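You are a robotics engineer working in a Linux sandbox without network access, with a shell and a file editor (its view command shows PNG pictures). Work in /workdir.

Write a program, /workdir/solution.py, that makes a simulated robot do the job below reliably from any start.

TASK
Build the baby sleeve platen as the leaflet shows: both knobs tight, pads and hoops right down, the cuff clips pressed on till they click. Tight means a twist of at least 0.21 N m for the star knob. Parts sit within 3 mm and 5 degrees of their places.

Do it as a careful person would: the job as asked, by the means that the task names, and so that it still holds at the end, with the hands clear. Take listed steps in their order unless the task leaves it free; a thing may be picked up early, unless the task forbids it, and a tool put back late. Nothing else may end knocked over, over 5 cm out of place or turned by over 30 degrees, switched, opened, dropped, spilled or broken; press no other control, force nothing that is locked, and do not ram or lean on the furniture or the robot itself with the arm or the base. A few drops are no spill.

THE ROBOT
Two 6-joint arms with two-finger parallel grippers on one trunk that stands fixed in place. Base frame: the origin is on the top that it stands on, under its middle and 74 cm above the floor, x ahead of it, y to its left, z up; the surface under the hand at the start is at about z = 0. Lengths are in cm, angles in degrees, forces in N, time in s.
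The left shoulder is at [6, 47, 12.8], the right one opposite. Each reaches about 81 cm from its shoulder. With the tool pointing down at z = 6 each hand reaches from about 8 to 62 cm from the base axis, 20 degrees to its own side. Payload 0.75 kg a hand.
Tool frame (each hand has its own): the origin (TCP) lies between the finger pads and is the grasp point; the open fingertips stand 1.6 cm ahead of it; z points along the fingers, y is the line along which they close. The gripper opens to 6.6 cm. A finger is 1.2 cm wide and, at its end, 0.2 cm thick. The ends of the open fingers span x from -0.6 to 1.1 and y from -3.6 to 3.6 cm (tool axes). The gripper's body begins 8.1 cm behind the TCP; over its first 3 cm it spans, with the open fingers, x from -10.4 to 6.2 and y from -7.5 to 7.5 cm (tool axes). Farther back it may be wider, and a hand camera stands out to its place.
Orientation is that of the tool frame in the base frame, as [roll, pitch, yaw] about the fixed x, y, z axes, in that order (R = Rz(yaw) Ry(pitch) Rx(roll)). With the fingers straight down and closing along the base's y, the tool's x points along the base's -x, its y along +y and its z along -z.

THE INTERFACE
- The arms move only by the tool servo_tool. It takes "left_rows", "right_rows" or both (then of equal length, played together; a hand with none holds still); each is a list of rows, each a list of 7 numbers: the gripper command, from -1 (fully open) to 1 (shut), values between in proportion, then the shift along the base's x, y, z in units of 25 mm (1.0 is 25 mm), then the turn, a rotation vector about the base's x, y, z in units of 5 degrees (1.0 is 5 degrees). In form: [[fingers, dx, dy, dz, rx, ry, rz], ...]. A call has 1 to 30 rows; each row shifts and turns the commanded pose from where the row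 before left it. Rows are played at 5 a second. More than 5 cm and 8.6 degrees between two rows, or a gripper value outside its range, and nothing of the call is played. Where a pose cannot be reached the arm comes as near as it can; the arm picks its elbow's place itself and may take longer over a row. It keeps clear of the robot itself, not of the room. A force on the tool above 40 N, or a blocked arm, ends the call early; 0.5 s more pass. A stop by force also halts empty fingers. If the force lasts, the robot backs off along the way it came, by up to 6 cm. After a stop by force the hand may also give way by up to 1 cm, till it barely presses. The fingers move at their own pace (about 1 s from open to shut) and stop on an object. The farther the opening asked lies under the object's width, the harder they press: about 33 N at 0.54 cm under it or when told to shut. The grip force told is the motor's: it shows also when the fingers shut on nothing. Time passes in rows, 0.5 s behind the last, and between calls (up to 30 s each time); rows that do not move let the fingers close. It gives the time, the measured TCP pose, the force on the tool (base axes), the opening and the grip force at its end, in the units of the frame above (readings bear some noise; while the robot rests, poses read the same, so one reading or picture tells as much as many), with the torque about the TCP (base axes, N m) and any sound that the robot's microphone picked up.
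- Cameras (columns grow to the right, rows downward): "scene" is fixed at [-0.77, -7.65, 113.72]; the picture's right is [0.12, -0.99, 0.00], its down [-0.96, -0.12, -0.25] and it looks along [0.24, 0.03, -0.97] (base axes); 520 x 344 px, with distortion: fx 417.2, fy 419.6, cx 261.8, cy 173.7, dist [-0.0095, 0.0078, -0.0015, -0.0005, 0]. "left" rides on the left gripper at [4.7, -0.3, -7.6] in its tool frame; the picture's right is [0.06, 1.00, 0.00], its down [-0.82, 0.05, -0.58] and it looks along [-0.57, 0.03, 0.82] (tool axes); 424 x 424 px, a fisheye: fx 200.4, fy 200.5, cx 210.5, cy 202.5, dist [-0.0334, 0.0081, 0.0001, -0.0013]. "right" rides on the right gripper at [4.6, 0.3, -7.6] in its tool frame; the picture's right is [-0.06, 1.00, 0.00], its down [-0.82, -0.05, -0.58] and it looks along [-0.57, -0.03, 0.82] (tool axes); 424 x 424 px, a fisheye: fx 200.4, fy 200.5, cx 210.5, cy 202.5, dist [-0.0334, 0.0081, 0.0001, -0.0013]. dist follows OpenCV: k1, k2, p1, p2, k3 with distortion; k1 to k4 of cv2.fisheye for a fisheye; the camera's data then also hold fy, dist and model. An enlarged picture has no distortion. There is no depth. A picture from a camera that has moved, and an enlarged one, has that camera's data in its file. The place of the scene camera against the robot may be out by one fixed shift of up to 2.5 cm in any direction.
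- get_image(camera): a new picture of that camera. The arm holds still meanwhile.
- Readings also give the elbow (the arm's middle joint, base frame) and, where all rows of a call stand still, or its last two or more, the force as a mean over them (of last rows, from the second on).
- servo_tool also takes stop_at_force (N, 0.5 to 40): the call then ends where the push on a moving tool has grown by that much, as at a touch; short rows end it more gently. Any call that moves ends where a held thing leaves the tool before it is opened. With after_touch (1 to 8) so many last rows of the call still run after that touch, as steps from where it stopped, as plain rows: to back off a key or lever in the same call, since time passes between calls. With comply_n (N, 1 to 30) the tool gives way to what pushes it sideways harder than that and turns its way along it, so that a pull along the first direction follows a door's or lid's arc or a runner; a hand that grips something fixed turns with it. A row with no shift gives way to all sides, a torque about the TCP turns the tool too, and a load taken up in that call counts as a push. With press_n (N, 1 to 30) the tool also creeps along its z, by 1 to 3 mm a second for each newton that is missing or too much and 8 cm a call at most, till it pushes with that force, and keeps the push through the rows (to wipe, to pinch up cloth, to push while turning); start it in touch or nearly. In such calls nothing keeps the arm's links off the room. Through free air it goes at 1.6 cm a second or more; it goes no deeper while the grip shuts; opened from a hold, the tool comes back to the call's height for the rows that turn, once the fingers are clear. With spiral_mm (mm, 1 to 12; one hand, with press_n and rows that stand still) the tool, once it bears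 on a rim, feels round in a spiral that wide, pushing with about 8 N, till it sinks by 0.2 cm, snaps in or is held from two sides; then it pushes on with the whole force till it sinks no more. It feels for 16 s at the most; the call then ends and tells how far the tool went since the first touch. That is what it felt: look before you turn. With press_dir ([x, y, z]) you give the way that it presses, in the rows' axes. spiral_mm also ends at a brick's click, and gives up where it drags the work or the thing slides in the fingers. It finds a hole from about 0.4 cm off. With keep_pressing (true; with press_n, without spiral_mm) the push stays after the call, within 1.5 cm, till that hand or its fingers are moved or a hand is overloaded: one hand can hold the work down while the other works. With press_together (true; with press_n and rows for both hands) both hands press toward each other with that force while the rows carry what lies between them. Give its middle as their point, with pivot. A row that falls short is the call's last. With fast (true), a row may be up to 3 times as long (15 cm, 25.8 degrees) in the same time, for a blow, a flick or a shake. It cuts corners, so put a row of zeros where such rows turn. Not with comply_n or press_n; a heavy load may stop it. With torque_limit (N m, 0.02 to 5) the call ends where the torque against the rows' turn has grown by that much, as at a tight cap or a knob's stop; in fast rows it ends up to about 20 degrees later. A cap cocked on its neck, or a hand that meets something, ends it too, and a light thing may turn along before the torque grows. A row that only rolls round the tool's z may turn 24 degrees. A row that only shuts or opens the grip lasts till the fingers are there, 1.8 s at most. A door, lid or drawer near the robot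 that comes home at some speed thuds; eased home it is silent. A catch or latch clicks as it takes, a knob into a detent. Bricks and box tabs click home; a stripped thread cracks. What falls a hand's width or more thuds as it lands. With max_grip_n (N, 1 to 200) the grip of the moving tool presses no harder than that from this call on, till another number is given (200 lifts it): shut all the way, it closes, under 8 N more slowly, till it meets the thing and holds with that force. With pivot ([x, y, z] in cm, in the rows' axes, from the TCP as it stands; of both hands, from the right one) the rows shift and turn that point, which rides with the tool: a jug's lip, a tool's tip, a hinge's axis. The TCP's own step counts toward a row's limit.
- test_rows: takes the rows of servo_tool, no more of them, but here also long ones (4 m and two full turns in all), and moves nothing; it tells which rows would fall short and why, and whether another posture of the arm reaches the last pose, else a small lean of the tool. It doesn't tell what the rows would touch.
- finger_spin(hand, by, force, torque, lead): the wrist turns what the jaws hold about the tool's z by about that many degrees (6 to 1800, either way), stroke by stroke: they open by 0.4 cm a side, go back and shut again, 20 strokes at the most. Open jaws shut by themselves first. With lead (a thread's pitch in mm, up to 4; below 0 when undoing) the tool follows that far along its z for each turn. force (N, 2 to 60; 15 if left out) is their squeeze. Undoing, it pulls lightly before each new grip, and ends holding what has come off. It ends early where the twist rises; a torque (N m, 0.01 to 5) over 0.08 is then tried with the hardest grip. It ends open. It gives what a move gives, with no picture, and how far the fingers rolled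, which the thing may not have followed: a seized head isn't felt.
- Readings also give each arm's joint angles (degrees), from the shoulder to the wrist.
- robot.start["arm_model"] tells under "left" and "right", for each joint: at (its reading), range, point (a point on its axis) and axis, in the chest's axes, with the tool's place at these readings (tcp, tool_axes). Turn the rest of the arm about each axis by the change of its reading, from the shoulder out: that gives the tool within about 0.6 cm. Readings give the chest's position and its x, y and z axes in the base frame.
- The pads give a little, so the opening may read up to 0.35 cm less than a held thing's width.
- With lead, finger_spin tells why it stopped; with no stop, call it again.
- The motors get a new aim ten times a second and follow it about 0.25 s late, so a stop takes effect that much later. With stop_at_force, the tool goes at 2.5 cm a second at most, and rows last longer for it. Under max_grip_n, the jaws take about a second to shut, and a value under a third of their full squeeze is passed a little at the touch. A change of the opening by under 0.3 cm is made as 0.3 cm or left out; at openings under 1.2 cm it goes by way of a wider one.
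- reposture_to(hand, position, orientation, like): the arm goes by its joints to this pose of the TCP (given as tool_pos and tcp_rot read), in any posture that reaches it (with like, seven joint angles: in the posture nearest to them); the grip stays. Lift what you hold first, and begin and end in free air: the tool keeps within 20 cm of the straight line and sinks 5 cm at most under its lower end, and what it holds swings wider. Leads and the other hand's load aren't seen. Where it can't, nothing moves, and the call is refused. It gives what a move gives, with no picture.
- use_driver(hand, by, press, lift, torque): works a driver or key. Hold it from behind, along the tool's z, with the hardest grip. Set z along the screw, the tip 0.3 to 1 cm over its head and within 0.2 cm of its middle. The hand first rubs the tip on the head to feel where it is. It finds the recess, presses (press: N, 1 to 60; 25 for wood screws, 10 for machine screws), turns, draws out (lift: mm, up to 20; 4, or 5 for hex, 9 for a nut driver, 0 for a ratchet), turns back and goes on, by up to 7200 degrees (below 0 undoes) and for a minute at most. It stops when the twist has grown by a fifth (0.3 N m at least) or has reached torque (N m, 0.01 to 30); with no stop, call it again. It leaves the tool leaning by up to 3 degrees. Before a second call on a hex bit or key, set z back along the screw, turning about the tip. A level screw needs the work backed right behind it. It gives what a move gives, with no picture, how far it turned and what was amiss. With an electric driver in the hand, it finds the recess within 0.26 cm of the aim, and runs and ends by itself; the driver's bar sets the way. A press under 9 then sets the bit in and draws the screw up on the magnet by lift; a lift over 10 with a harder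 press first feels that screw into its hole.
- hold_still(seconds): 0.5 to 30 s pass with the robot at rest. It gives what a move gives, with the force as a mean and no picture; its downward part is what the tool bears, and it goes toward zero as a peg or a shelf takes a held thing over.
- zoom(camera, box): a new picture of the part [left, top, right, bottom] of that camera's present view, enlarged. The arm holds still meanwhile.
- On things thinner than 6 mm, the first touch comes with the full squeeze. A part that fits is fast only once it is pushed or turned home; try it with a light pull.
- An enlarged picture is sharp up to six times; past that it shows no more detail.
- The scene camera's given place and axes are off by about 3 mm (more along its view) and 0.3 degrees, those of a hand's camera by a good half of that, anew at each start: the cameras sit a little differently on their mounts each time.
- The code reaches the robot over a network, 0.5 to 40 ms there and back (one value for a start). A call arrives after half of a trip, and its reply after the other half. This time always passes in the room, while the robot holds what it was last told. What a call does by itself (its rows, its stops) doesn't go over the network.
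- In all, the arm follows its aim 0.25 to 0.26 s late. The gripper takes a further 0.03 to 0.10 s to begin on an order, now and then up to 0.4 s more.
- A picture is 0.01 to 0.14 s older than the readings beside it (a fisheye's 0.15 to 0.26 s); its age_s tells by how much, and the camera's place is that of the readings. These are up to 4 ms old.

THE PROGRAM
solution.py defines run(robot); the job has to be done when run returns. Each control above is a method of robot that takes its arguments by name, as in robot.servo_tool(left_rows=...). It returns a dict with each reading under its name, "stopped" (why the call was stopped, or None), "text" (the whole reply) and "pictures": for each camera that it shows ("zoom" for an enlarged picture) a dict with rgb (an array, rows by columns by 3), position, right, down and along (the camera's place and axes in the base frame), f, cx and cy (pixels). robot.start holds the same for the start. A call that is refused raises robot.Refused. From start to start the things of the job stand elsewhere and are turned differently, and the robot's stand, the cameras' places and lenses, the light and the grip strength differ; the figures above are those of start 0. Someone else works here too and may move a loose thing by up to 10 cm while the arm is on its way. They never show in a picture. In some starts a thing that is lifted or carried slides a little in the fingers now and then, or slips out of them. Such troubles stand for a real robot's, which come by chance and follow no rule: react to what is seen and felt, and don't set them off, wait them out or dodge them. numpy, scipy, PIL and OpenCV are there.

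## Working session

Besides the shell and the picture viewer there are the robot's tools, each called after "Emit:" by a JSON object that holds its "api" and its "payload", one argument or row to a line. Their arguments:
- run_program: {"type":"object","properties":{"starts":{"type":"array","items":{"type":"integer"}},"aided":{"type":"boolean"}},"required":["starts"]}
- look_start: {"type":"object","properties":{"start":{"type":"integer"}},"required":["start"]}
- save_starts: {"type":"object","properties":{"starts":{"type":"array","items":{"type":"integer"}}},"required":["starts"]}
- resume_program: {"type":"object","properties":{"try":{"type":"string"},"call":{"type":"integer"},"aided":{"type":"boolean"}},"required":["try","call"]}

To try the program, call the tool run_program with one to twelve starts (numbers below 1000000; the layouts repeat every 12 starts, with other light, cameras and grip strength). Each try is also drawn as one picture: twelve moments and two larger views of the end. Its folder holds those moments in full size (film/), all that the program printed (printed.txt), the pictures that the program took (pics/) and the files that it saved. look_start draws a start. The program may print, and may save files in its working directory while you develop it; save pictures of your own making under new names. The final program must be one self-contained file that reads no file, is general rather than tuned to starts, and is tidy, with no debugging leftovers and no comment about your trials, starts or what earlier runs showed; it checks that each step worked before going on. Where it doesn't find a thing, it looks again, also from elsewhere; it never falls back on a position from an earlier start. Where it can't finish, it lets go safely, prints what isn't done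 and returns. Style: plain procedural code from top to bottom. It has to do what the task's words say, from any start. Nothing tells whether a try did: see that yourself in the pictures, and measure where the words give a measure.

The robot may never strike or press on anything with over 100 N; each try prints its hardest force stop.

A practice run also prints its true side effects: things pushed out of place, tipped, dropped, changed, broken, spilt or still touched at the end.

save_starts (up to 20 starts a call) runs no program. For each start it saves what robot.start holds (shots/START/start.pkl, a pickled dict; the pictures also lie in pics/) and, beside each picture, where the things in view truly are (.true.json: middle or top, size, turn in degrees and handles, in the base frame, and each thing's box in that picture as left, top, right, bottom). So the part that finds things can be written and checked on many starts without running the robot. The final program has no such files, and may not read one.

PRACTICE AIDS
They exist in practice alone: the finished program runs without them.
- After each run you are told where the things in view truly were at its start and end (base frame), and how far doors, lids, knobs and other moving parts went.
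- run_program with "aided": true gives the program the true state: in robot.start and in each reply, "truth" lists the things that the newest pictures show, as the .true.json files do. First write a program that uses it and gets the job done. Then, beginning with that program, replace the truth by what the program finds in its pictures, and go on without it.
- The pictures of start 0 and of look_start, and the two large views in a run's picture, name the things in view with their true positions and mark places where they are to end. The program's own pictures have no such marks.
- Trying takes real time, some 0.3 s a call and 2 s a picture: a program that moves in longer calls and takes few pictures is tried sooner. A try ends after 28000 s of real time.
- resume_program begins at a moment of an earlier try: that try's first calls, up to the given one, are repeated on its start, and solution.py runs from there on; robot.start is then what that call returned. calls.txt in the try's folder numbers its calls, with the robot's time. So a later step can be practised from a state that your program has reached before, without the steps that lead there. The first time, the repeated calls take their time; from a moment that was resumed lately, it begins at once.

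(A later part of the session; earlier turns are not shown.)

```bash
cd /workdir && cat src/20_vision.py
```

```text
# ---------------------------------------------------------------- pictures

def project(pic, points):
    d = points - pic['position']
    x, y, z = d @ pic['right'], d @ pic['down'], d @ pic['along']
    k = pic.get('dist')
    if pic.get('model') == 'fisheye':
        r = np.hypot(x, y) + 1e-9
        t = np.arctan2(r, z)
        scale = t * (1 + k[0] * t ** 2 + k[1] * t ** 4 + k[2] * t ** 6 + k[3] * t ** 8) / r
        x, y = x * scale, y * scale
    else:
        z = np.maximum(z, 1e-3)
        x, y = x / z, y / z
        if k is not None:
            r2 = np.minimum(x * x + y * y, 2.0)
            scale = 1 + k[0] * r2 + k[1] * r2 ** 2 + k[4] * r2 ** 3
            x, y = (x * scale + 2 * k[2] * x * y + k[3] * (r2 + 2 * x * x),
                    y * scale + 2 * k[3] * x * y + k[2] * (r2 + 2 * y * y))
    return np.stack([pic['cx'] + pic['f'] * x, pic['cy'] + pic.get('fy', pic['f']) * y], -1) - 0.5


def in_view(pic, uv, margin=2.0):
    height, width = pic['rgb'].shape[:2]
    u, v = uv[..., 0], uv[..., 1]
    seen = (u > margin) & (u < width - 1 - margin) & (v > margin) & (v < height - 1 - margin)
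    if pic.get('model') == 'fisheye':
        seen &= np.hypot(u - pic['cx'], v - pic['cy']) < 0.495 * width - margin
    return seen


def hidden(eye, points, solids):
    """Which points lie behind one of the solids, seen from the eye."""
    if not len(solids) or not len(points):
        return np.zeros(len(points), bool)
    normals = solids[..., :3].reshape(-1, 3)
    room = (solids[..., 3].ravel() - normals @ eye)[None]
    rate = (points - eye) @ normals.T
    rate[np.abs(rate) < 1e-9] = 1e-9
    at = room / rate
    shape = (len(points),) + solids.shape[:2]
    enter = np.where(rate < 0, at, -9.0).reshape(shape).max(2)
    leave = np.where(rate > 0, at, 9.0).reshape(shape).min(2)
    return (np.maximum(enter, 0) < np.minimum(leave, 1)).any(1)


def table_colour(rgb):
    """Median colour of the teal top in a picture, or None."""
    f = rgb.reshape(-1, 3)[::7].astype(np.float32) + 1
    r, g, b = f.T
    teal = (g > 1.25 * r) & (b > 1.15 * r) & (b < 1.2 * g) & (b > 0.8 * g) & (g > 50)
    return np.median(f[teal], 0) if teal.sum() > 150 else None


def ramp(value, zero, one):
    return np.clip((value - zero) / (one - zero), 0, 1)


def likeness(rgb, colour):
    """How much white-balanced pixels look like the named colour, 0 to 1."""
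    logs = np.log(np.maximum(rgb, 0) + 4)
    a, b = logs[..., 0] - logs[..., 1], logs[..., 2] - logs[..., 1]
    if colour == 'blue':
        return ramp(b, 0.12, 0.28) * ramp(a, 0.2, 0.0)
    if colour == 'red':
        return ramp(a, 0.25, 0.55) * ramp(b, -0.9, -0.6)
    if colour == 'green':
        return ramp(b, -0.18, -0.38) * ramp(a, -0.15, -0.3)
    if colour == 'yellow':
        return ramp(b, -0.45, -0.85) * ramp(a, -0.3, -0.12) * ramp(a, 0.6, 0.4)
    if colour == 'any':
        return 1 - likeness(rgb, 'teal')
    if colour == 'teal':
        return ramp(a, -0.2, -0.33) * ramp(np.abs(b), 0.28, 0.15)
    neutral = ramp(a, -0.32, -0.15) * ramp(a, 0.4, 0.22) * ramp(np.abs(b), 0.36, 0.22)
    if colour == 'black':
        return np.maximum(neutral * np.maximum(ramp(rgb[..., 1], 105, 80), 0.6 * ramp(rgb[..., 1], 200, 160)), ramp(rgb.max(-1), 65, 50))
    return neutral * ramp(rgb[..., 1], 62, 85)


def balanced(pic, gains, robot=()):
    """The picture with a white-balanced copy of its pixels, and the robot's solids in its way."""
    return dict(pic, img=(pic['rgb'] * gains).astype(np.float32), robot=np.reshape(robot, (-1, 6, 4)))


def white_gains(rgb):
    table = table_colour(rgb)
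    return np.ones(3) if table is None else np.array([0.64, 1.0, 1.0]) * table[1] / table


def sample(img, uv):
    uv = uv.astype(np.float32)
    return cv2.remap(img, uv[..., 0], uv[..., 1], cv2.INTER_LINEAR, borderMode=cv2.BORDER_REPLICATE)


# ---------------------------------------------------------------- edge fitting

def seen_edges(pic, shape, T, solids):
    """Indices, places, pixels and outward picture normals of a shape's edge points that are in view."""
    edges, R, eye = shape['edges'], T[:3, :3], pic['position']
    points = apply(T, edges[:, :3])
    to_eye = unit(eye - points)
    first = np.sum(to_eye * (edges[:, 6:9] @ R.T), 1)
    second = np.sum(to_eye * (edges[:, 9:12] @ R.T), 1)
    away = (edges[:, 9:12] + edges[:, 6:9] * (edges[:, 12:13] % 2 == OUTLINE)) @ R.T
    uv = project(pic, points)
    seen = np.where(edges[:, 12] % 2 == OUTLINE, (first > 0) != (second > 0), first > 0.15)
    seen &= (np.maximum(first, second) > shape['sheen']) & (to_eye @ pic['along'] < -0.3) & in_view(pic, uv, 4)
    outline = seen & (edges[:, 12] == OUTLINE)
    seen[outline] = ~hidden(eye, (points + 0.1 * away - 6 * to_eye)[outline], placed(shape['solids'], T))
    index = np.nonzero(seen)[0]
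    index = index[~hidden(eye, points[index], solids)]
    points, uv = points[index], uv[index]
    tangent = unit(project(pic, points + 0.01 * edges[index, 3:6] @ R.T) - uv)
    normal = np.c_[-tangent[:, 1], tangent[:, 0]]
    outward = project(pic, points + 0.01 * away[index]) - uv
    normal *= np.where(np.sum(outward * normal, 1) < 0, -1, 1)[:, None]
    return index, points, uv, normal


def match_edges(pic, shape, T, solids, reach):
    """Search across each visible edge point for the picture's edge, within reach (cm).

    Gives the points' indices, the pixels found, the normals, the pixels per cm, and
    a mask of the points that found an edge."""
    index, points, uv, normal = seen_edges(pic, shape, T, solids)
    if not len(index):
        return index, uv, normal, np.zeros(0), np.zeros(0, bool)
    d = points - pic['position']
    scale = pic['f'] / (np.linalg.norm(d, axis=1) if pic.get('model') == 'fisheye' else d @ pic['along'])
    span = np.clip(reach * scale, 1.5, 45)[:, None]
    pitch = 0.5 if span.max() < 10 else 1.0
    offsets = np.arange(-np.ceil(span.max()) - 4, np.ceil(span.max()) + 4.1, pitch)
    across = uv[:, None] + offsets[None, :, None] * normal[:, None]
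    tangent = np.c_[normal[:, 1], -normal[:, 0]][:, None]
    profile = sum(sample(pic['img'], across + k * tangent) for k in (-1.3, 0, 1.3)) / 3
    slope = np.linalg.norm(gaussian_filter1d(profile, 0.8 / pitch, axis=1, order=1, mode='nearest'), axis=2) / pitch
    own, sorts = likeness(profile, shape['colour']), shape['edges'][index, 12:13]
    lit = own * profile.sum(2)
    lit *= own.max(1, keepdims=True) / (lit.max(1, keepdims=True) + 1e-6)       # a top face is brighter than its sides
    own = np.where(sorts == FACE, lit, own)
    inside, outside = np.roll(own, int(2.5 / pitch), 1), np.roll(own, -int(2.5 / pitch), 1)
    fitting = inside * (1.25 - outside)
    weight = np.where(sorts >= POST, 0.8, fitting)
    peak = (slope >= np.roll(slope, 1, 1)) & (slope > np.roll(slope, -1, 1)) & (np.abs(offsets) <= span)
    score = np.where(peak & (slope > 2.0), np.sqrt(slope), 0) * weight * np.exp(-0.6 * (offsets / span) ** 2)
    best = np.clip(score.argmax(1), 1, len(offsets) - 2)
    rows = np.arange(len(index))
    before, top, after = (slope[rows, best + k] for k in (-1, 0, 1))
    found = offsets[best] + pitch * np.clip(0.5 * (before - after) / np.minimum(before - 2 * top + after, -1e-6), -1, 1)
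    return index, uv + found[:, None] * normal, normal, scale, score[rows, best] > 0.35


def edge_rows(pic, points, found, normal, origin):
    """Residuals (pixels) and their change with a step of the body about the origin."""
    uv = project(pic, points)
    slope = np.stack([np.sum((project(pic, points + 0.001 * e) - uv) * normal, 1) for e in np.eye(3)], 1) / 0.001
    return np.sum((found - uv) * normal, 1), np.hstack([slope, np.radians(np.cross(points - origin, slope))])


def fit_bodies(pics, bodies, start, doubt, blockers, reaches):
    """Pose of a group of bodies, near start with this covariance.

    A body is a list of (kind, pose within the group), and the covariance of its play against
    the group.  Gives the pose, its covariance, the share and the number of the visible edge
    points that agree with it, and the step that each body has made within its play."""
    stiff, blockers = np.linalg.inv(doubt), np.reshape(blockers, (-1, 6, 4))
    shapes = [(k, SHAPES[kind], S) for k, (body, _) in enumerate(bodies) for kind, S in body]
    plays = np.reshape([play for _, play in bodies], (-1, 6, 6))
    T, steps = start.copy(), np.zeros((len(bodies), 6))
    for reach in reaches:
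        own = [placed(shape['solids'], moved(T, steps[k]) @ S, -0.03) for k, shape, S in shapes]
        matches, visible = [], 0
        for pic, (k, shape, S) in itertools.product(pics, shapes):
            solids = np.concatenate([pic['robot'], blockers, *own])
            index, found, normal, scale, ok = match_edges(pic, shape, moved(T, steps[k]) @ S, solids, reach)
            visible += len(index)
            if ok.any():
                matches.append((k, pic, apply(S, shape['edges'][index[ok], :3]), found[ok], normal[ok], scale[ok]))
        if not matches:
            return T, doubt, 0.0, 0, steps
        for tighten in (0.5, 0.3, 0.2, 0.12):
            firmness, pull, count = np.zeros_like(plays), np.zeros_like(steps), 0
            for k, pic, points, found, normal, scale in matches:
                miss, rows = edge_rows(pic, apply(moved(T, steps[k]), points), found, normal, T[:3, 3])
                noise = np.hypot(0.25, 0.008 * scale)
                width = np.maximum(1.5 * noise, tighten * reach * scale)
                weight = 1 / (1 + (miss / width) ** 2) ** 2 / np.maximum(noise, width / 3) ** 2 / 9
                firmness[k] += rows.T @ (rows * weight[:, None])
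                pull[k] += rows.T @ (weight * (miss + rows @ steps[k]))
                count += int(np.sum(np.abs(miss) < np.hypot(0.8, 0.035 * scale)))
            give = np.linalg.inv(np.eye(6) + firmness @ plays)
            firmness, pull = give @ firmness, np.einsum('kij,kj->ki', give, pull)
            info = stiff + firmness.sum(0)
            step = np.linalg.solve(info, pull.sum(0) + stiff @ gap(T, start))
            T, steps = moved(T, step), np.einsum('kij,kj->ki', plays, pull - firmness @ step)
    return T, np.linalg.inv(info), count / visible, count, steps


def fit_pose(pics, shapes, start, doubt, blockers, reaches):
    """The same for one rigid body, without the steps."""
    return fit_bodies(pics, [(shapes, np.zeros((6, 6)))], start, doubt, blockers, reaches)[:4]


# ---------------------------------------------------------------- finding things

GRID = 0.3      # cell size of the views from above


def middle(kind):
    points = corners(kind).reshape(-1, 3)
    return (points.min(0) + points.max(0)) / 2


def alike(kind, T):
    """The poses in which a part looks just as it does at T."""
    count = SHAPES[kind]['symmetry']
    return [T @ pose(yaw=360 * k / count) for k in range(count)]


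def laid(kind, T):
    """The nearest pose in which the part lies on the table."""
    rest = max((S for rest in SHAPES[kind]['rests'] for S in alike(kind, rest)), key=lambda R: round(R[2, :3] @ T[2, :3], 6))
    M = T[:3, :3] @ rest[:3, :3].T
    S = pose(yaw=np.degrees(np.arctan2(M[1, 0] - M[0, 1], M[0, 0] + M[1, 1]))) @ rest
    S[:2, 3] += (apply(T, middle(kind)) - apply(S, middle(kind)))[:2]
    return S


def settled(kind, T):
    """The pose of a part that is seen at T: on the table, unless it clearly lies on something."""
    S = laid(kind, T)
    height = (apply(T, middle(kind)) - apply(S, middle(kind)))[2]
    return T if height > 0.45 or (height > -0.2 and size(gap(S, T)[3:]) > (16 if kind == 'knob' else 5)) else S


def top_view(pics, low, high, height):
    """Colours of a level plane on a grid from low to high (nan where no picture shows it), and the grid."""
    x, y = np.meshgrid(*(np.arange(a, b, GRID) for a, b in zip(low, high)), indexing='ij')
    points = np.stack([x, y, np.full_like(x, height)], -1)
    view = np.full(points.shape, np.nan, np.float32)
    for pic in pics:
        uv = project(pic, points)
        seen = in_view(pic, uv) & ((points - pic['position']) @ pic['along'] > 1)
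        view[seen] = sample(pic['img'], uv)[seen]
    return view, points


def shadow(pic, grid, solids, floor):
    """At which points of a level grid the picture shows one of the solids, above the floor's height."""
    eye, coarse = pic['position'], grid[::2, ::2]
    beyond = eye + (coarse - eye) * (eye[2] - floor) / (eye[2] - coarse[..., 2:])
    mask = hidden(eye, beyond.reshape(-1, 3), solids).reshape(coarse.shape[:2])
    return mask.repeat(2, 0).repeat(2, 1)[:grid.shape[0], :grid.shape[1]]


def in_sight(pic, kind, T, blockers):
    """The share of a part that a picture shows."""
    points = apply(T, SHAPES[kind]['hull'])
    seen = in_view(pic, project(pic, points)) & ((points - pic['position']) @ pic['along'] > 1)
    return np.mean(seen & ~hidden(pic['position'], points, np.concatenate([pic['robot'], placed(blockers, pose(), -0.1)])))


def coverage(pics, kind, T, blockers):
    """How well a part at T and the patch of its colour in the pictures cover each other, 0 to 1."""
    shape, centre, both, either = SHAPES[kind], apply(T, middle(kind)), 0, 1e-6
    reach = np.linalg.norm(shape['hull'] - middle(kind), axis=1).max() + 0.6
    for pic in pics:
        along = unit(centre - pic['position'])
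        across = unit(np.cross(along, pic['down']))
        plane = centre + lattice((-reach, reach, -reach, reach, 0, 0), reach / 24) @ [across, np.cross(along, across), along]
        plane = plane[in_view(pic, project(pic, plane))]
        if len(plane):
            beyond = plane + reach * unit(plane - pic['position'])
            inside = hidden(pic['position'], beyond, placed(shape['solids'], T))
            counts = ~hidden(pic['position'], plane, pic['robot']) & (inside | ~hidden(pic['position'], beyond, blockers))
            if kind == 'knob' and apply(inv(T), pic['position'])[2] < 1:
                inside &= ~hidden(pic['position'], beyond, placed(STEM, T))
            coloured = likeness(sample(pic['img'], project(pic, plane)[None])[0], shape['colour'])
            both += (coloured * inside)[counts].sum()
            either += np.maximum(coloured, inside)[counts].sum()
    return both / either


def distinct_rests(kind):
    """The rests of a part that differ in outline."""
    return SHAPES[kind]['rests'][:1 if kind == 'riser' else None]


def stencil(kind, T):
    """Weights for the part's footprint and for a band of ground round it, centred on the origin."""
    outline = apply(T, corners(kind))[..., :2] / GRID
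    half = np.ceil(np.abs(outline).max((0, 1)) + 2.2 / GRID).astype(int)
    inside = np.zeros(2 * half + 1, np.uint8)
    for box in outline:
        cv2.fillConvexPoly(inside, cv2.convexHull(np.round((box + half)[:, ::-1] * 16).astype(np.int32)), 1, shift=4)
    away = cv2.distanceTransform(1 - inside, cv2.DIST_L2, 3) * GRID
    return [(mask / mask.sum()).astype(np.float32) for mask in (inside, (away > 0.7) & (away < 2.0))]


def likely_poses(pics, kind, low, high, taken, count):
    """Poses on the table at which the colours suit the part, best first; taken are other things' solids."""
    shape, height = SHAPES[kind], SHAPES[kind]['boxes'][0, 4:].mean()
    view, points = top_view(pics, low, high, height)
    unknown = ~np.isfinite(view[..., 0]) | shadow(pics[0], points, pics[0]['robot'], height)
    other = shadow(pics[0], points, taken, 0.3)
    view = np.nan_to_num(view)
    ground = np.maximum(likeness(view, 'teal'), shadow(pics[0], points, taken, -8))
    maps = [np.where(unknown, 0.4, m).astype(np.float32) for m in (likeness(view, shape['colour']) * ~other, ground)]
    step = np.clip(60 / np.abs(shape['boxes']).max(), 4, 18)
    turns = [pose(yaw=yaw) @ rest for rest in distinct_rests(kind) for yaw in np.arange(0, 360 / shape['symmetry'], step)]
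    best, which = np.zeros(other.shape, np.float32), np.zeros(other.shape, int)
    for k, T in enumerate(turns):
        score = np.prod([cv2.filter2D(m, -1, w, borderType=cv2.BORDER_REPLICATE) for m, w in zip(maps, stencil(kind, T))], 0)
        which[score > best] = k
        best = np.maximum(best, score)
    found = []
    while len(found) < count and best.max() > (0.18 if kind in ('base', 'leaflet') else 0.27):
        i, j = np.unravel_index(best.argmax(), best.shape)
        found.append(pose(*points[i, j, :2]) @ turns[which[i, j]])
        cv2.circle(best, (int(j), int(i)), int(max(2.5, 0.5 * np.abs(shape['boxes']).max()) / GRID), 0, -1)
    return found


def variants(kind, T):
    """Poses that look much like T from above."""
    centre, facing, poses = apply(T, middle(kind)), heading(T @ pose(yaw=90)) - 90, []
    for rest in distinct_rests(kind):
        yaws = range(0, 72 if abs(rest[2, 2]) > 0.9 else 360, 24) if kind == 'knob' else (0, 180)
        poses += [pose(yaw=facing + yaw) @ rest for yaw in yaws]
    return [pose(*(centre - apply(S, middle(kind)))[:2]) @ S for S in poses]


def overlap(kind, T, solids):
    """Whether a part at T would lie well inside any of the solids."""
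    points = np.vstack([lattice(box, 0.7) for box in SHAPES[kind]['boxes']])
    return len(solids) > 0 and distances(apply(T, points), solids).min() < -0.25


def find(pics, kind, low, high, taken, count, doubt):
    """Poses of up to count parts of a kind that lie on the table between low and high, best first."""
    fits = []
    for T in likely_poses(pics, kind, low, high, taken, count + 2):
        near = [pic for pic in pics if in_view(pic, project(pic, apply(T, SHAPES[kind]['hull']))).any()]
        tries = [fit_pose(near, [(kind, pose())], S, doubt, taken, (1.2, 0.6, 0.3, 0.15, 0.1)) for S in variants(kind, T)]
        covers = [coverage(near, kind, fit[0], taken) for fit in tries]
        (T, _, share, number), cover = max(zip(tries, covers), key=lambda pair: pair[0][2] + 3 * pair[1])
        shown = in_sight(pics[0], kind, T, taken)
        print('  find', kind, apply(T, middle(kind)).round(1), round(lean(T)), round(heading(T)), round(share, 2), number, round(cover, 2), round(shown, 2))  # dev
        if share > (0.5 if kind == 'leaflet' or cover > 0.8 else 0.65) and number > 20 and shown > 0.6 and not overlap(kind, T, taken):
            fits.append((share * number, T))
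    found = []
    for _, T in sorted(fits, key=lambda fit: -fit[0]):
        if not any(overlap(kind, T, placed(SHAPES[kind]['solids'], S, 0.4)) for S in found):
            found.append(T)
    return found[:count]
```

```bash
cd /workdir && grep -h -B2 "twists" runs/048_start{48,49,50,51,53}/out.txt runs/047*/out.txt | grep -v -e '^--' -e width -e REMARK | sed -e 's/  */ /g' | cut -c1-230 | head -70
```

```text
 stroke -100.0 [23.82 8.67 7.87] [0.1, -0.1, -0.4] [-0.07, 0.03, -0.29] True
 twists [0, 0.01, 0.18, 0.22, 0.25, 0.29, 0.27, 0.24, 0.24, 0.3, 0.21, 0.29, 0.29, 0.27, 0.18, 0.19, 0.21, 0.22, 0.23, 0.16, 0.24, 0.18, 0.18, 0.19, 0.24, 0.24, 0.28, 0.29, 0.3, 0.28, 0.29, 0.34, 0.33, 0.32, 0.3, 0.36, 0.33, 0.35,
 stroke 62.0 [23.75 8.54 7.97] [-0.2, 1.2, 0.6] [-0.13, -0.04, -0.36] True
 twists [0, -0.03, 0.2, 0.32, 0.3, 0.28, 0.35, 0.36, 0.36, 0.36, 0.32, 0.41, 0.37]
 stroke -85.0 [32.34 8.31 8.02] [1.4, -0.8, 2.6] [0.08, 0.09, -0.25] True
 twists [0, 0.0, 0.18, 0.2, 0.18, 0.18, 0.25, 0.27, 0.27, 0.24, 0.26, 0.23, 0.29, 0.27, 0.26, 0.36, 0.3, 0.27, 0.28, 0.33, 0.32, 0.3, 0.35, 0.31, 0.41, 0.37]
 stroke -32.0 [25.84 16.22 7.99] [0.6, 0.6, 1.1] [-0.02, 0.02, -0.29] True
 twists [0, 0.0, 0.11, 0.22, 0.25, 0.27, 0.3, 0.3, 0.25, 0.29, 0.3, 0.34, 0.28, 0.29, 0.34, 0.33, 0.32, 0.34, 0.35, 0.38, 0.37, 0.37, 0.34, 0.3, 0.37, 0.33, 0.26, 0.32, 0.35, 0.15, 0.1, 0.11, 0.18, 0.2, 0.2, 0.2, 0.3, 0.24, 0.29, 
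 stroke -167.0 [25.88 16.26 7.94] [0.4, 2.0, 1.5] [-0.02, -0.01, -0.33] True
 twists [0, 0.06, 0.28, 0.2, 0.39, 0.31, 0.36, 0.18, 0.33, 0.37, 0.26, 0.35, 0.19, 0.28, 0.28, 0.17, 0.24, 0.23, 0.17, 0.34, 0.32, 0.33, 0.42, 0.33, 0.31, 0.36, 0.41]
 stroke -17.0 [30.94 8.88 7.9 ] [-0.3, -0.5, -0.1] [-0.04, -0.07, -0.29] True
 twists [0, -0.04, 0.2, 0.25, 0.27, 0.21, 0.3, 0.26, 0.26, 0.29, 0.28, 0.27, 0.37, 0.26, 0.29, 0.29, 0.29, 0.27, 0.31, 0.3, 0.27, 0.31, 0.29, 0.32, 0.25, 0.31, 0.26, 0.27, 0.23, 0.2, 0.19, 0.21, 0.18, 0.17, 0.14, 0.23, 0.23, 0.26,
 stroke -161.0 [30.98 8.97 7.97] [-0.3, 1.0, -0.2] [-0.03, 0.01, -0.18] True
 twists [0, -0.01, 0.22, 0.36, 0.41]
 stroke 149.0 [ 18.31 -13.56 7.92] [-0.5, 0.1, 0.6] [0.0, -0.15, -0.27] True
 twists [0, -0.02, 0.22, 0.24, 0.24, 0.3, 0.28, 0.28, 0.31, 0.21, 0.36, 0.31, 0.35, 0.33, 0.39, 0.32, 0.31, 0.39, 0.38]
 stroke 139.0 [ 27.31 -13.31 7.97] [-0.8, -1.1, -1.6] [-0.08, -0.2, -0.3] True
 twists [0, -0.02, 0.19, 0.21, 0.3, 0.24, 0.3, 0.26, 0.28, 0.32, 0.31, 0.29, 0.39, 0.38]
 stroke 8.0 [30.8 6.23 7.83] [0.3, -0.1, 0.1] [-0.05, 0.04, -0.31] True
 twists [0, 0.05, 0.24, 0.25, 0.21, 0.19, 0.23, 0.22, 0.29, 0.29, 0.22, 0.33, 0.3, 0.31, 0.27, 0.35, 0.29, 0.31, 0.33, 0.38, 0.26, 0.28, 0.25, 0.35, 0.3, 0.34, 0.24, 0.25, 0.3, 0.29, 0.27, 0.27, 0.33, 0.34, 0.34, 0.35, 0.33, 0.37,
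 stroke 93.0 [29.46 -2.57 7.85] [0.0, -0.3, 1.5] [0.15, -0.23, -0.29] True
 twists [0, -0.03, 0.23, 0.29, 0.31, 0.37, 0.34, 0.29, 0.32, 0.34, 0.33, 0.36, 0.32, 0.29, 0.26, 0.31, 0.29, 0.31, 0.25, 0.31, 0.34, 0.26, 0.28, 0.26, 0.22, 0.24, 0.21, 0.26, 0.25, 0.28, 0.32, 0.31, 0.3, 0.36, 0.34, 0.43]
 stroke 155.0 [29.68 -2.5 8.02] [0.9, 1.3, 0.8] [-0.07, 0.02, -0.05] True
 twists [0, 0.08, 0.03, 0.04, 0.06, 0.04, 0.04, 0.04, 0.05, 0.04, 0.05, 0.07, 0.03, 0.03, 0.01, 0.03, 0.03, 0.02, 0.04]
 stroke -81.0 [33.28 -0.68 7.89] [0.1, 0.2, 2.3] [0.02, -0.09, -0.26] True
 twists [0, 0.03, 0.21, 0.26, 0.26, 0.27, 0.29, 0.3, 0.28, 0.3, 0.31, 0.27, 0.3, 0.28, 0.27, 0.25, 0.29, 0.24, 0.21, 0.22, 0.2, 0.19, 0.2, 0.21, 0.27, 0.26, 0.34, 0.34, 0.31, 0.29, 0.29, 0.3, 0.37, 0.3, 0.37, 0.37, 0.38, 0.37, 0.3
 stroke 131.0 [23.7 -1.64 8.02] [0.4, 0.6, 0.0] [-0.01, 0.02, -0.02] True
 twists [0, 0.0, 0.01, 0.09, 0.03, 0.06, 0.04, 0.02, 0.03, 0.05, 0.06, 0.09, 0.05, -0.01, 0.03, 0.03, 0.03, 0.03, 0.03, 0.04, 0.04, 0.04, 0.03, 0.07, 0.04, 0.04, 0.07, 0.04, 0.02, 0.04, 0.06, 0.04, 0.06, 0.02, 0.02, 0.08, 0.05, 0.
 stroke 116.0 [25.81 -2.36 7.99] [-0.9, 1.9, 0.0] [0.0, -0.02, -0.15] True
 twists [0, 0.06, 0.22, 0.25, 0.25, 0.26, 0.22, 0.24, 0.28, 0.22, 0.19, 0.07, 0.11, 0.14, 0.17, 0.1, 0.21, 0.19, 0.21, 0.22, 0.25, 0.3, 0.28, 0.31, 0.25, 0.33, 0.36, 0.2, 0.23, 0.32, 0.31, 0.42, 0.43]
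 stroke 128.0 [25.73 4.24 7.95] [-0.2, -0.1, 2.2] [-0.05, 0.15, -0.35] True
 twists [0, -0.02, 0.25, 0.28, 0.32, 0.27, 0.33, 0.33, 0.34, 0.33, 0.36, 0.35, 0.29, 0.31, 0.34, 0.38, 0.36, 0.39, 0.37, 0.35, 0.33, 0.34, 0.42, 0.33, 0.24]
 stroke -109.0 [27.52 20.67 8.08] [-0.2, 0.2, 1.2] [0.04, 0.07, -0.27] True
 twists [0, 0.14, 0.22, 0.29, 0.27, 0.31, 0.29, 0.32, 0.31, 0.3, 0.31, 0.41, 0.35, 0.38, 0.4]
 stroke -108.0 [32.22 13. 7.86] [0.6, 0.2, 0.8] [0.16, 0.09, -0.27] True
 twists [0, -0.03, 0.21, 0.22, 0.23, 0.19, 0.28, 0.25, 0.3, 0.33, 0.29, 0.3, 0.33, 0.29, 0.29, 0.31, 0.31, 0.33, 0.34, 0.3, 0.39, 0.41]
 stroke -53.0 [32.93 7.63 7.8 ] [0.1, 0.1, 1.2] [-0.02, 0.0, -0.44] True
 twists [0, -0.08, 0.14, 0.42, 0.43]
 stroke 167.0 [32.76 7.73 7.9 ] [0.1, -0.3, -0.7] [-0.07, 0.0, -0.22] True
 twists [0, 0.01, 0.32, 0.39, 0.38]
 stroke 166.0 [33.02 7.52 8.16] [1.8, -0.2, 1.5] [0.03, 0.06, -0.32] True
 twists [0, -0.04, 0.27, 0.34, 0.36, 0.42]
 stroke 24.0 [33.83 -1.29 8.06] [0.5, 0.5, 2.2] [-0.15, 0.06, 0.06] True
 twists [0, 0.05, 0.24, 0.26, 0.24, 0.23, 0.32, 0.32, 0.14, 0.31, 0.34, 0.27, 0.22, 0.4, 0.41]
 stroke 79.0 [20.54 -4.13 7.85] [1.6, 1.4, -0.5] [-0.12, 0.06, -0.33] True
 twists [0, 0.01, 0.27, 0.05, 0.07, 0.06, 0.09, 0.05, 0.07, 0.03, 0.08, 0.06, 0.03, 0.06, 0.05, 0.06, 0.05, 0.06, 0.05, 0.04, 0.05, 0.05, 0.07, 0.03, 0.02]
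 stroke -71.0 [20.66 -4.15 7.74] [1.2, -2.1, 5.2] [0.33, 0.03, -0.22] True
 twists [0, -0.04, 0.19, 0.22, 0.24, 0.2, 0.22, 0.23, 0.25, 0.22, 0.3, 0.26, 0.27, 0.31, 0.26, 0.3, 0.32, 0.34, 0.29, 0.33, 0.35, 0.31, 0.28, 0.37, 0.3]
 stroke 154.0 [29.39 -3.89 8.01] [-2.1, 0.6, 0.1] [-0.03, -0.12, -0.35] True
 twists [0, 0.07, 0.25, 0.3, 0.33, 0.31, 0.35, 0.28, 0.36, 0.29, 0.37, 0.31, 0.33, 0.35, 0.35, 0.29, 0.41, 0.36]
 stroke -120.0 [19.4 -9.49 8.05] [0.1, 0.9, 0.2] [0.07, -0.1, -0.33] True
 twists [0, 0.0, 0.25, 0.25, 0.29, 0.26, 0.27, 0.3, 0.33, 0.3, 0.32, 0.32, 0.33, 0.33, 0.39, 0.36, 0.37, 0.32, 0.37, 0.31, 0.34, 0.35, 0.32, 0.39, 0.42]
 stroke 153.0 [ 28.46 -10.05 7.95] [0.5, -0.3, 0.6] [-0.01, -0.15, -0.31] True
 twists [0, 0.0, 0.25, 0.32, 0.33, 0.33, 0.34, 0.36, 0.34, 0.31, 0.33, 0.45]
 stroke -103.0 [23.68 18.48 7.85] [-1.0, 1.8, 2.6] [-0.08, 0.02, -0.27] True
 twists [0, -0.02, 0.22, 0.23, 0.2, 0.25, 0.19, 0.2, 0.19, 0.16, 0.15, 0.15, 0.15, 0.19, 0.19, 0.2, 0.17, 0.1, 0.12, 0.23, 0.24, 0.26, 0.26, 0.31, 0.32]
 stroke -83.0 [23.81 18.59 7.86] [-0.1, 1.9, 0.9] [0.0, 0.07, -0.3] True
 twists [0, 0.0, 0.25, 0.32, 0.36, 0.33, 0.31, 0.34, 0.29, 0.3, 0.3, 0.34, 0.34, 0.3, 0.38, 0.36, 0.35, 0.39, 0.39]
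 stroke -111.0 [15.19 15.5 7.92] [0.4, 0.2, -0.1] [0.03, 0.03, -0.26] True
 twists [0, 0.0, 0.16, 0.26, 0.26, 0.32, 0.3, 0.34, 0.18, 0.32, 0.33, 0.3, 0.3, 0.21, 0.34, 0.33, 0.31, 0.32, 0.4, 0.3, 0.33, 0.32, 0.34, 0.38, 0.4]
 stroke -98.0 [15.2 15.53 7.88] [-0.6, 0.9, 1.5] [-0.01, 0.05, -0.26] True
 twists [0, 0.02, 0.27, 0.29, 0.34, 0.43]
```

```bash
cd /workdir && cat src/00_head.py && cat dev/v.py | head -40; sed -n 1712,1722p runs/048_start48/out.txt | cut -c1-150; ls dev | tr '\n' ' '
```

```text
"""Build the baby sleeve platen.

The scene camera finds the parts; the hand cameras then measure every part, and the
place it goes to, by fitting its known edges.  Lengths are in cm, angles in degrees.
A pose is a 4 x 4 matrix; a part's own frame has its origin in the middle of its
underside, and x along its length.
"""
import functools
import itertools

import cv2
import numpy as np
from scipy.ndimage import gaussian_filter1d
from scipy.spatial.transform import Rotation


# ---------------------------------------------------------------- poses

def unit(v):
    return v / (np.linalg.norm(v, axis=-1, keepdims=True) + 1e-12)


def turn(vector):
    """Rotation matrix of a rotation vector in degrees."""
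    return cv2.Rodrigues(np.radians(np.asarray(vector, float)))[0]


def pose(x=0.0, y=0.0, z=0.0, yaw=0.0, pitch=0.0, roll=0.0):
    T = np.eye(4)
    T[:3, :3] = turn([0, 0, yaw]) @ turn([0, pitch, 0]) @ turn([roll, 0, 0])
    T[:3, 3] = x, y, z
    return T


def inv(T):
    S = np.eye(4)
    S[:3, :3] = T[:3, :3].T
    S[:3, 3] = -S[:3, :3] @ T[:3, 3]
    return S


def apply(T, points):
    return np.asarray(points, float) @ T[:3, :3].T + T[:3, 3]


def moved(T, step):
    """T shifted by step[:3] and turned about its own origin by step[3:] (base axes)."""
    S = T.copy()
    S[:3, :3] = turn(step[3:6]) @ T[:3, :3]
    S[:3, 3] += step[:3]
    return S


def raised(T, height):
    return moved(T, np.array([0, 0, height, 0, 0, 0.0]))


def gap(T, S):
    """The step that takes T to S."""
    angle = Rotation.from_matrix(S[:3, :3] @ T[:3, :3].T).as_rotvec(degrees=True)
    return np.r_[S[:3, 3] - T[:3, 3], angle]


def heading(T):
    return np.degrees(np.arctan2(T[1, 0], T[0, 0]))


def lean(T):
    return np.degrees(np.arccos(np.clip(T[2, 2], -1, 1)))


def size(v):
    return float(np.linalg.norm(v))


def spread(*deviations, axes=np.eye(4)):
    """Covariance of a step with these deviations along and about the axes of a pose."""
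    scaled = np.kron(np.eye(2), axes[:3, :3]) * deviations
    return scaled @ scaled.T


# usage: v.py run rec[:pic] ...   -> m.png
import sys,glob,pickle
exec(''.join(open(f).read() for f in sorted(glob.glob('/workdir/src/[0-9]*.py')))+open('/workdir/dev/hook.py').read())
def load(run,full=False):
    D=pickle.load(open(glob.glob(f'/workdir/runs/{run}*/log.pkl')[0],'rb'))
    gains.update(D['gains']);arms.update(D['arms']);belief.update(D['belief'])
    for e in D["log"] if full else ():
        for p in e['pics'] or []: p['img']=(p['rgb']*gains[e['hand']]).astype(np.float32)
    return D
def sheet(ims,cols,name='/workdir/m.png'):
    H=max(i.shape[0] for i in ims);W=max(i.shape[1] for i in ims);cols=min(cols,len(ims))
    m=np.zeros((H*((len(ims)+cols-1)//cols),W*cols,3),np.uint8)
    for k,i in enumerate(ims): m[k//cols*H:][:i.shape[0],k%cols*W:k%cols*W+i.shape[1]]=i
    cv2.imwrite(name,m)
if __name__=='__main__':
    D=load(sys.argv[1]);ims=[];sc=1.2;cols=3;raw=False
    for a in sys.argv[2:]:
        if a[0]=='s': sc=float(a[1:]);continue
        if a[0]=='c': cols=int(a[1:]);continue
        if a=='raw': raw=not raw;continue
        n,*k=a.split(':');e=D['log'][int(n)]
        for j,p in enumerate(e['pics']):
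            if k and str(j) not in k[0]: continue
            p['img']=(p['rgb']*gains[e['hand']]).astype(np.float32);im=draw_fit(p,[] if raw else e['fits'],e['blockers'],sc);cv2.putText(im,f"{n}:{j} {e['what']}",(4,14),0,.5,(255,255,255));ims.append(im)
    sheet(ims,cols)
  find hoop [ 36.5 -14.5   0.7] 0 16 0.24 113 0.31 0.84
  find hoop [ 39.4 -18.2   0.6] 0 21 0.22 119 0.27 0.99
  find hoop [ 40.1 -12.7   0.6] 0 29 0.17 86 0.25 0.8
    [rec 461 t=2184 cpu=135]
  travel right [  0. -20. 100.   0. 100.   0.] ways 1 room 8.1 2.5
  travel left [-72.  33.  45.  19.  93. 109.] ways 1 room 10.2 2.5
  orient platen [-0.07 -0.05  0.01  0.28  0.54  0.37] 0.73 776 sd [0.02 0.02 0.03 0.21 0.25 0.15] [np.float64(0.0), np.float64(0.1)]
    [rec 462 t=2193 cpu=135]
    surprise 2.4
  orient loose [0. 0. 0. 0. 0. 0.] 0.0 0 sd [0.7 0.7 0.7 2.  2.  2. ] []
    [rec 463 t=2193 cpu=135]
_all.py b_knob.py b_pad.py b_pad2.py baseT.pkl bedT.pkl bundle.py c0.py e1.py e10.py e11.py e12.py e13.py e14.py e15.py e16.py e17.py e18.py e19.py e2.py e20.py e3.py e4.py e5.py e6.py e7.py e8.py ed.py explib.py g_base.py g_fing.py g_fing2.py g_parts.py geo0.py gl.py hook.py k0.py mark.py opt.py ov0.py ov1.py p1.py p10.py p11.py p12.py p13.py p14.py p15.py p16.py p17.py p18.py p19.py p2.py p20.py p21.py p22.py p23.py p24.py p3.py p4.py p5.py p6.py p7.py p8.py p9.py sim.py src_ctx10 src_ctx3 src_ctx4 src_ctx5 src_ctx6 src_ctx7 src_ctx8 src_ctx9 state.py sv.py t1.py t10.py t11.py t12.py t13.py t14.py t15.py t2.py t3.py t4.py t5.py t52.py t6.py t7.py t8.py t9.py t_find.py t_holes.py t_k.py t_stud0.png t_stud1.png t_wall.py t_wall2.py tries.py v.py why.py xl.py 
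```

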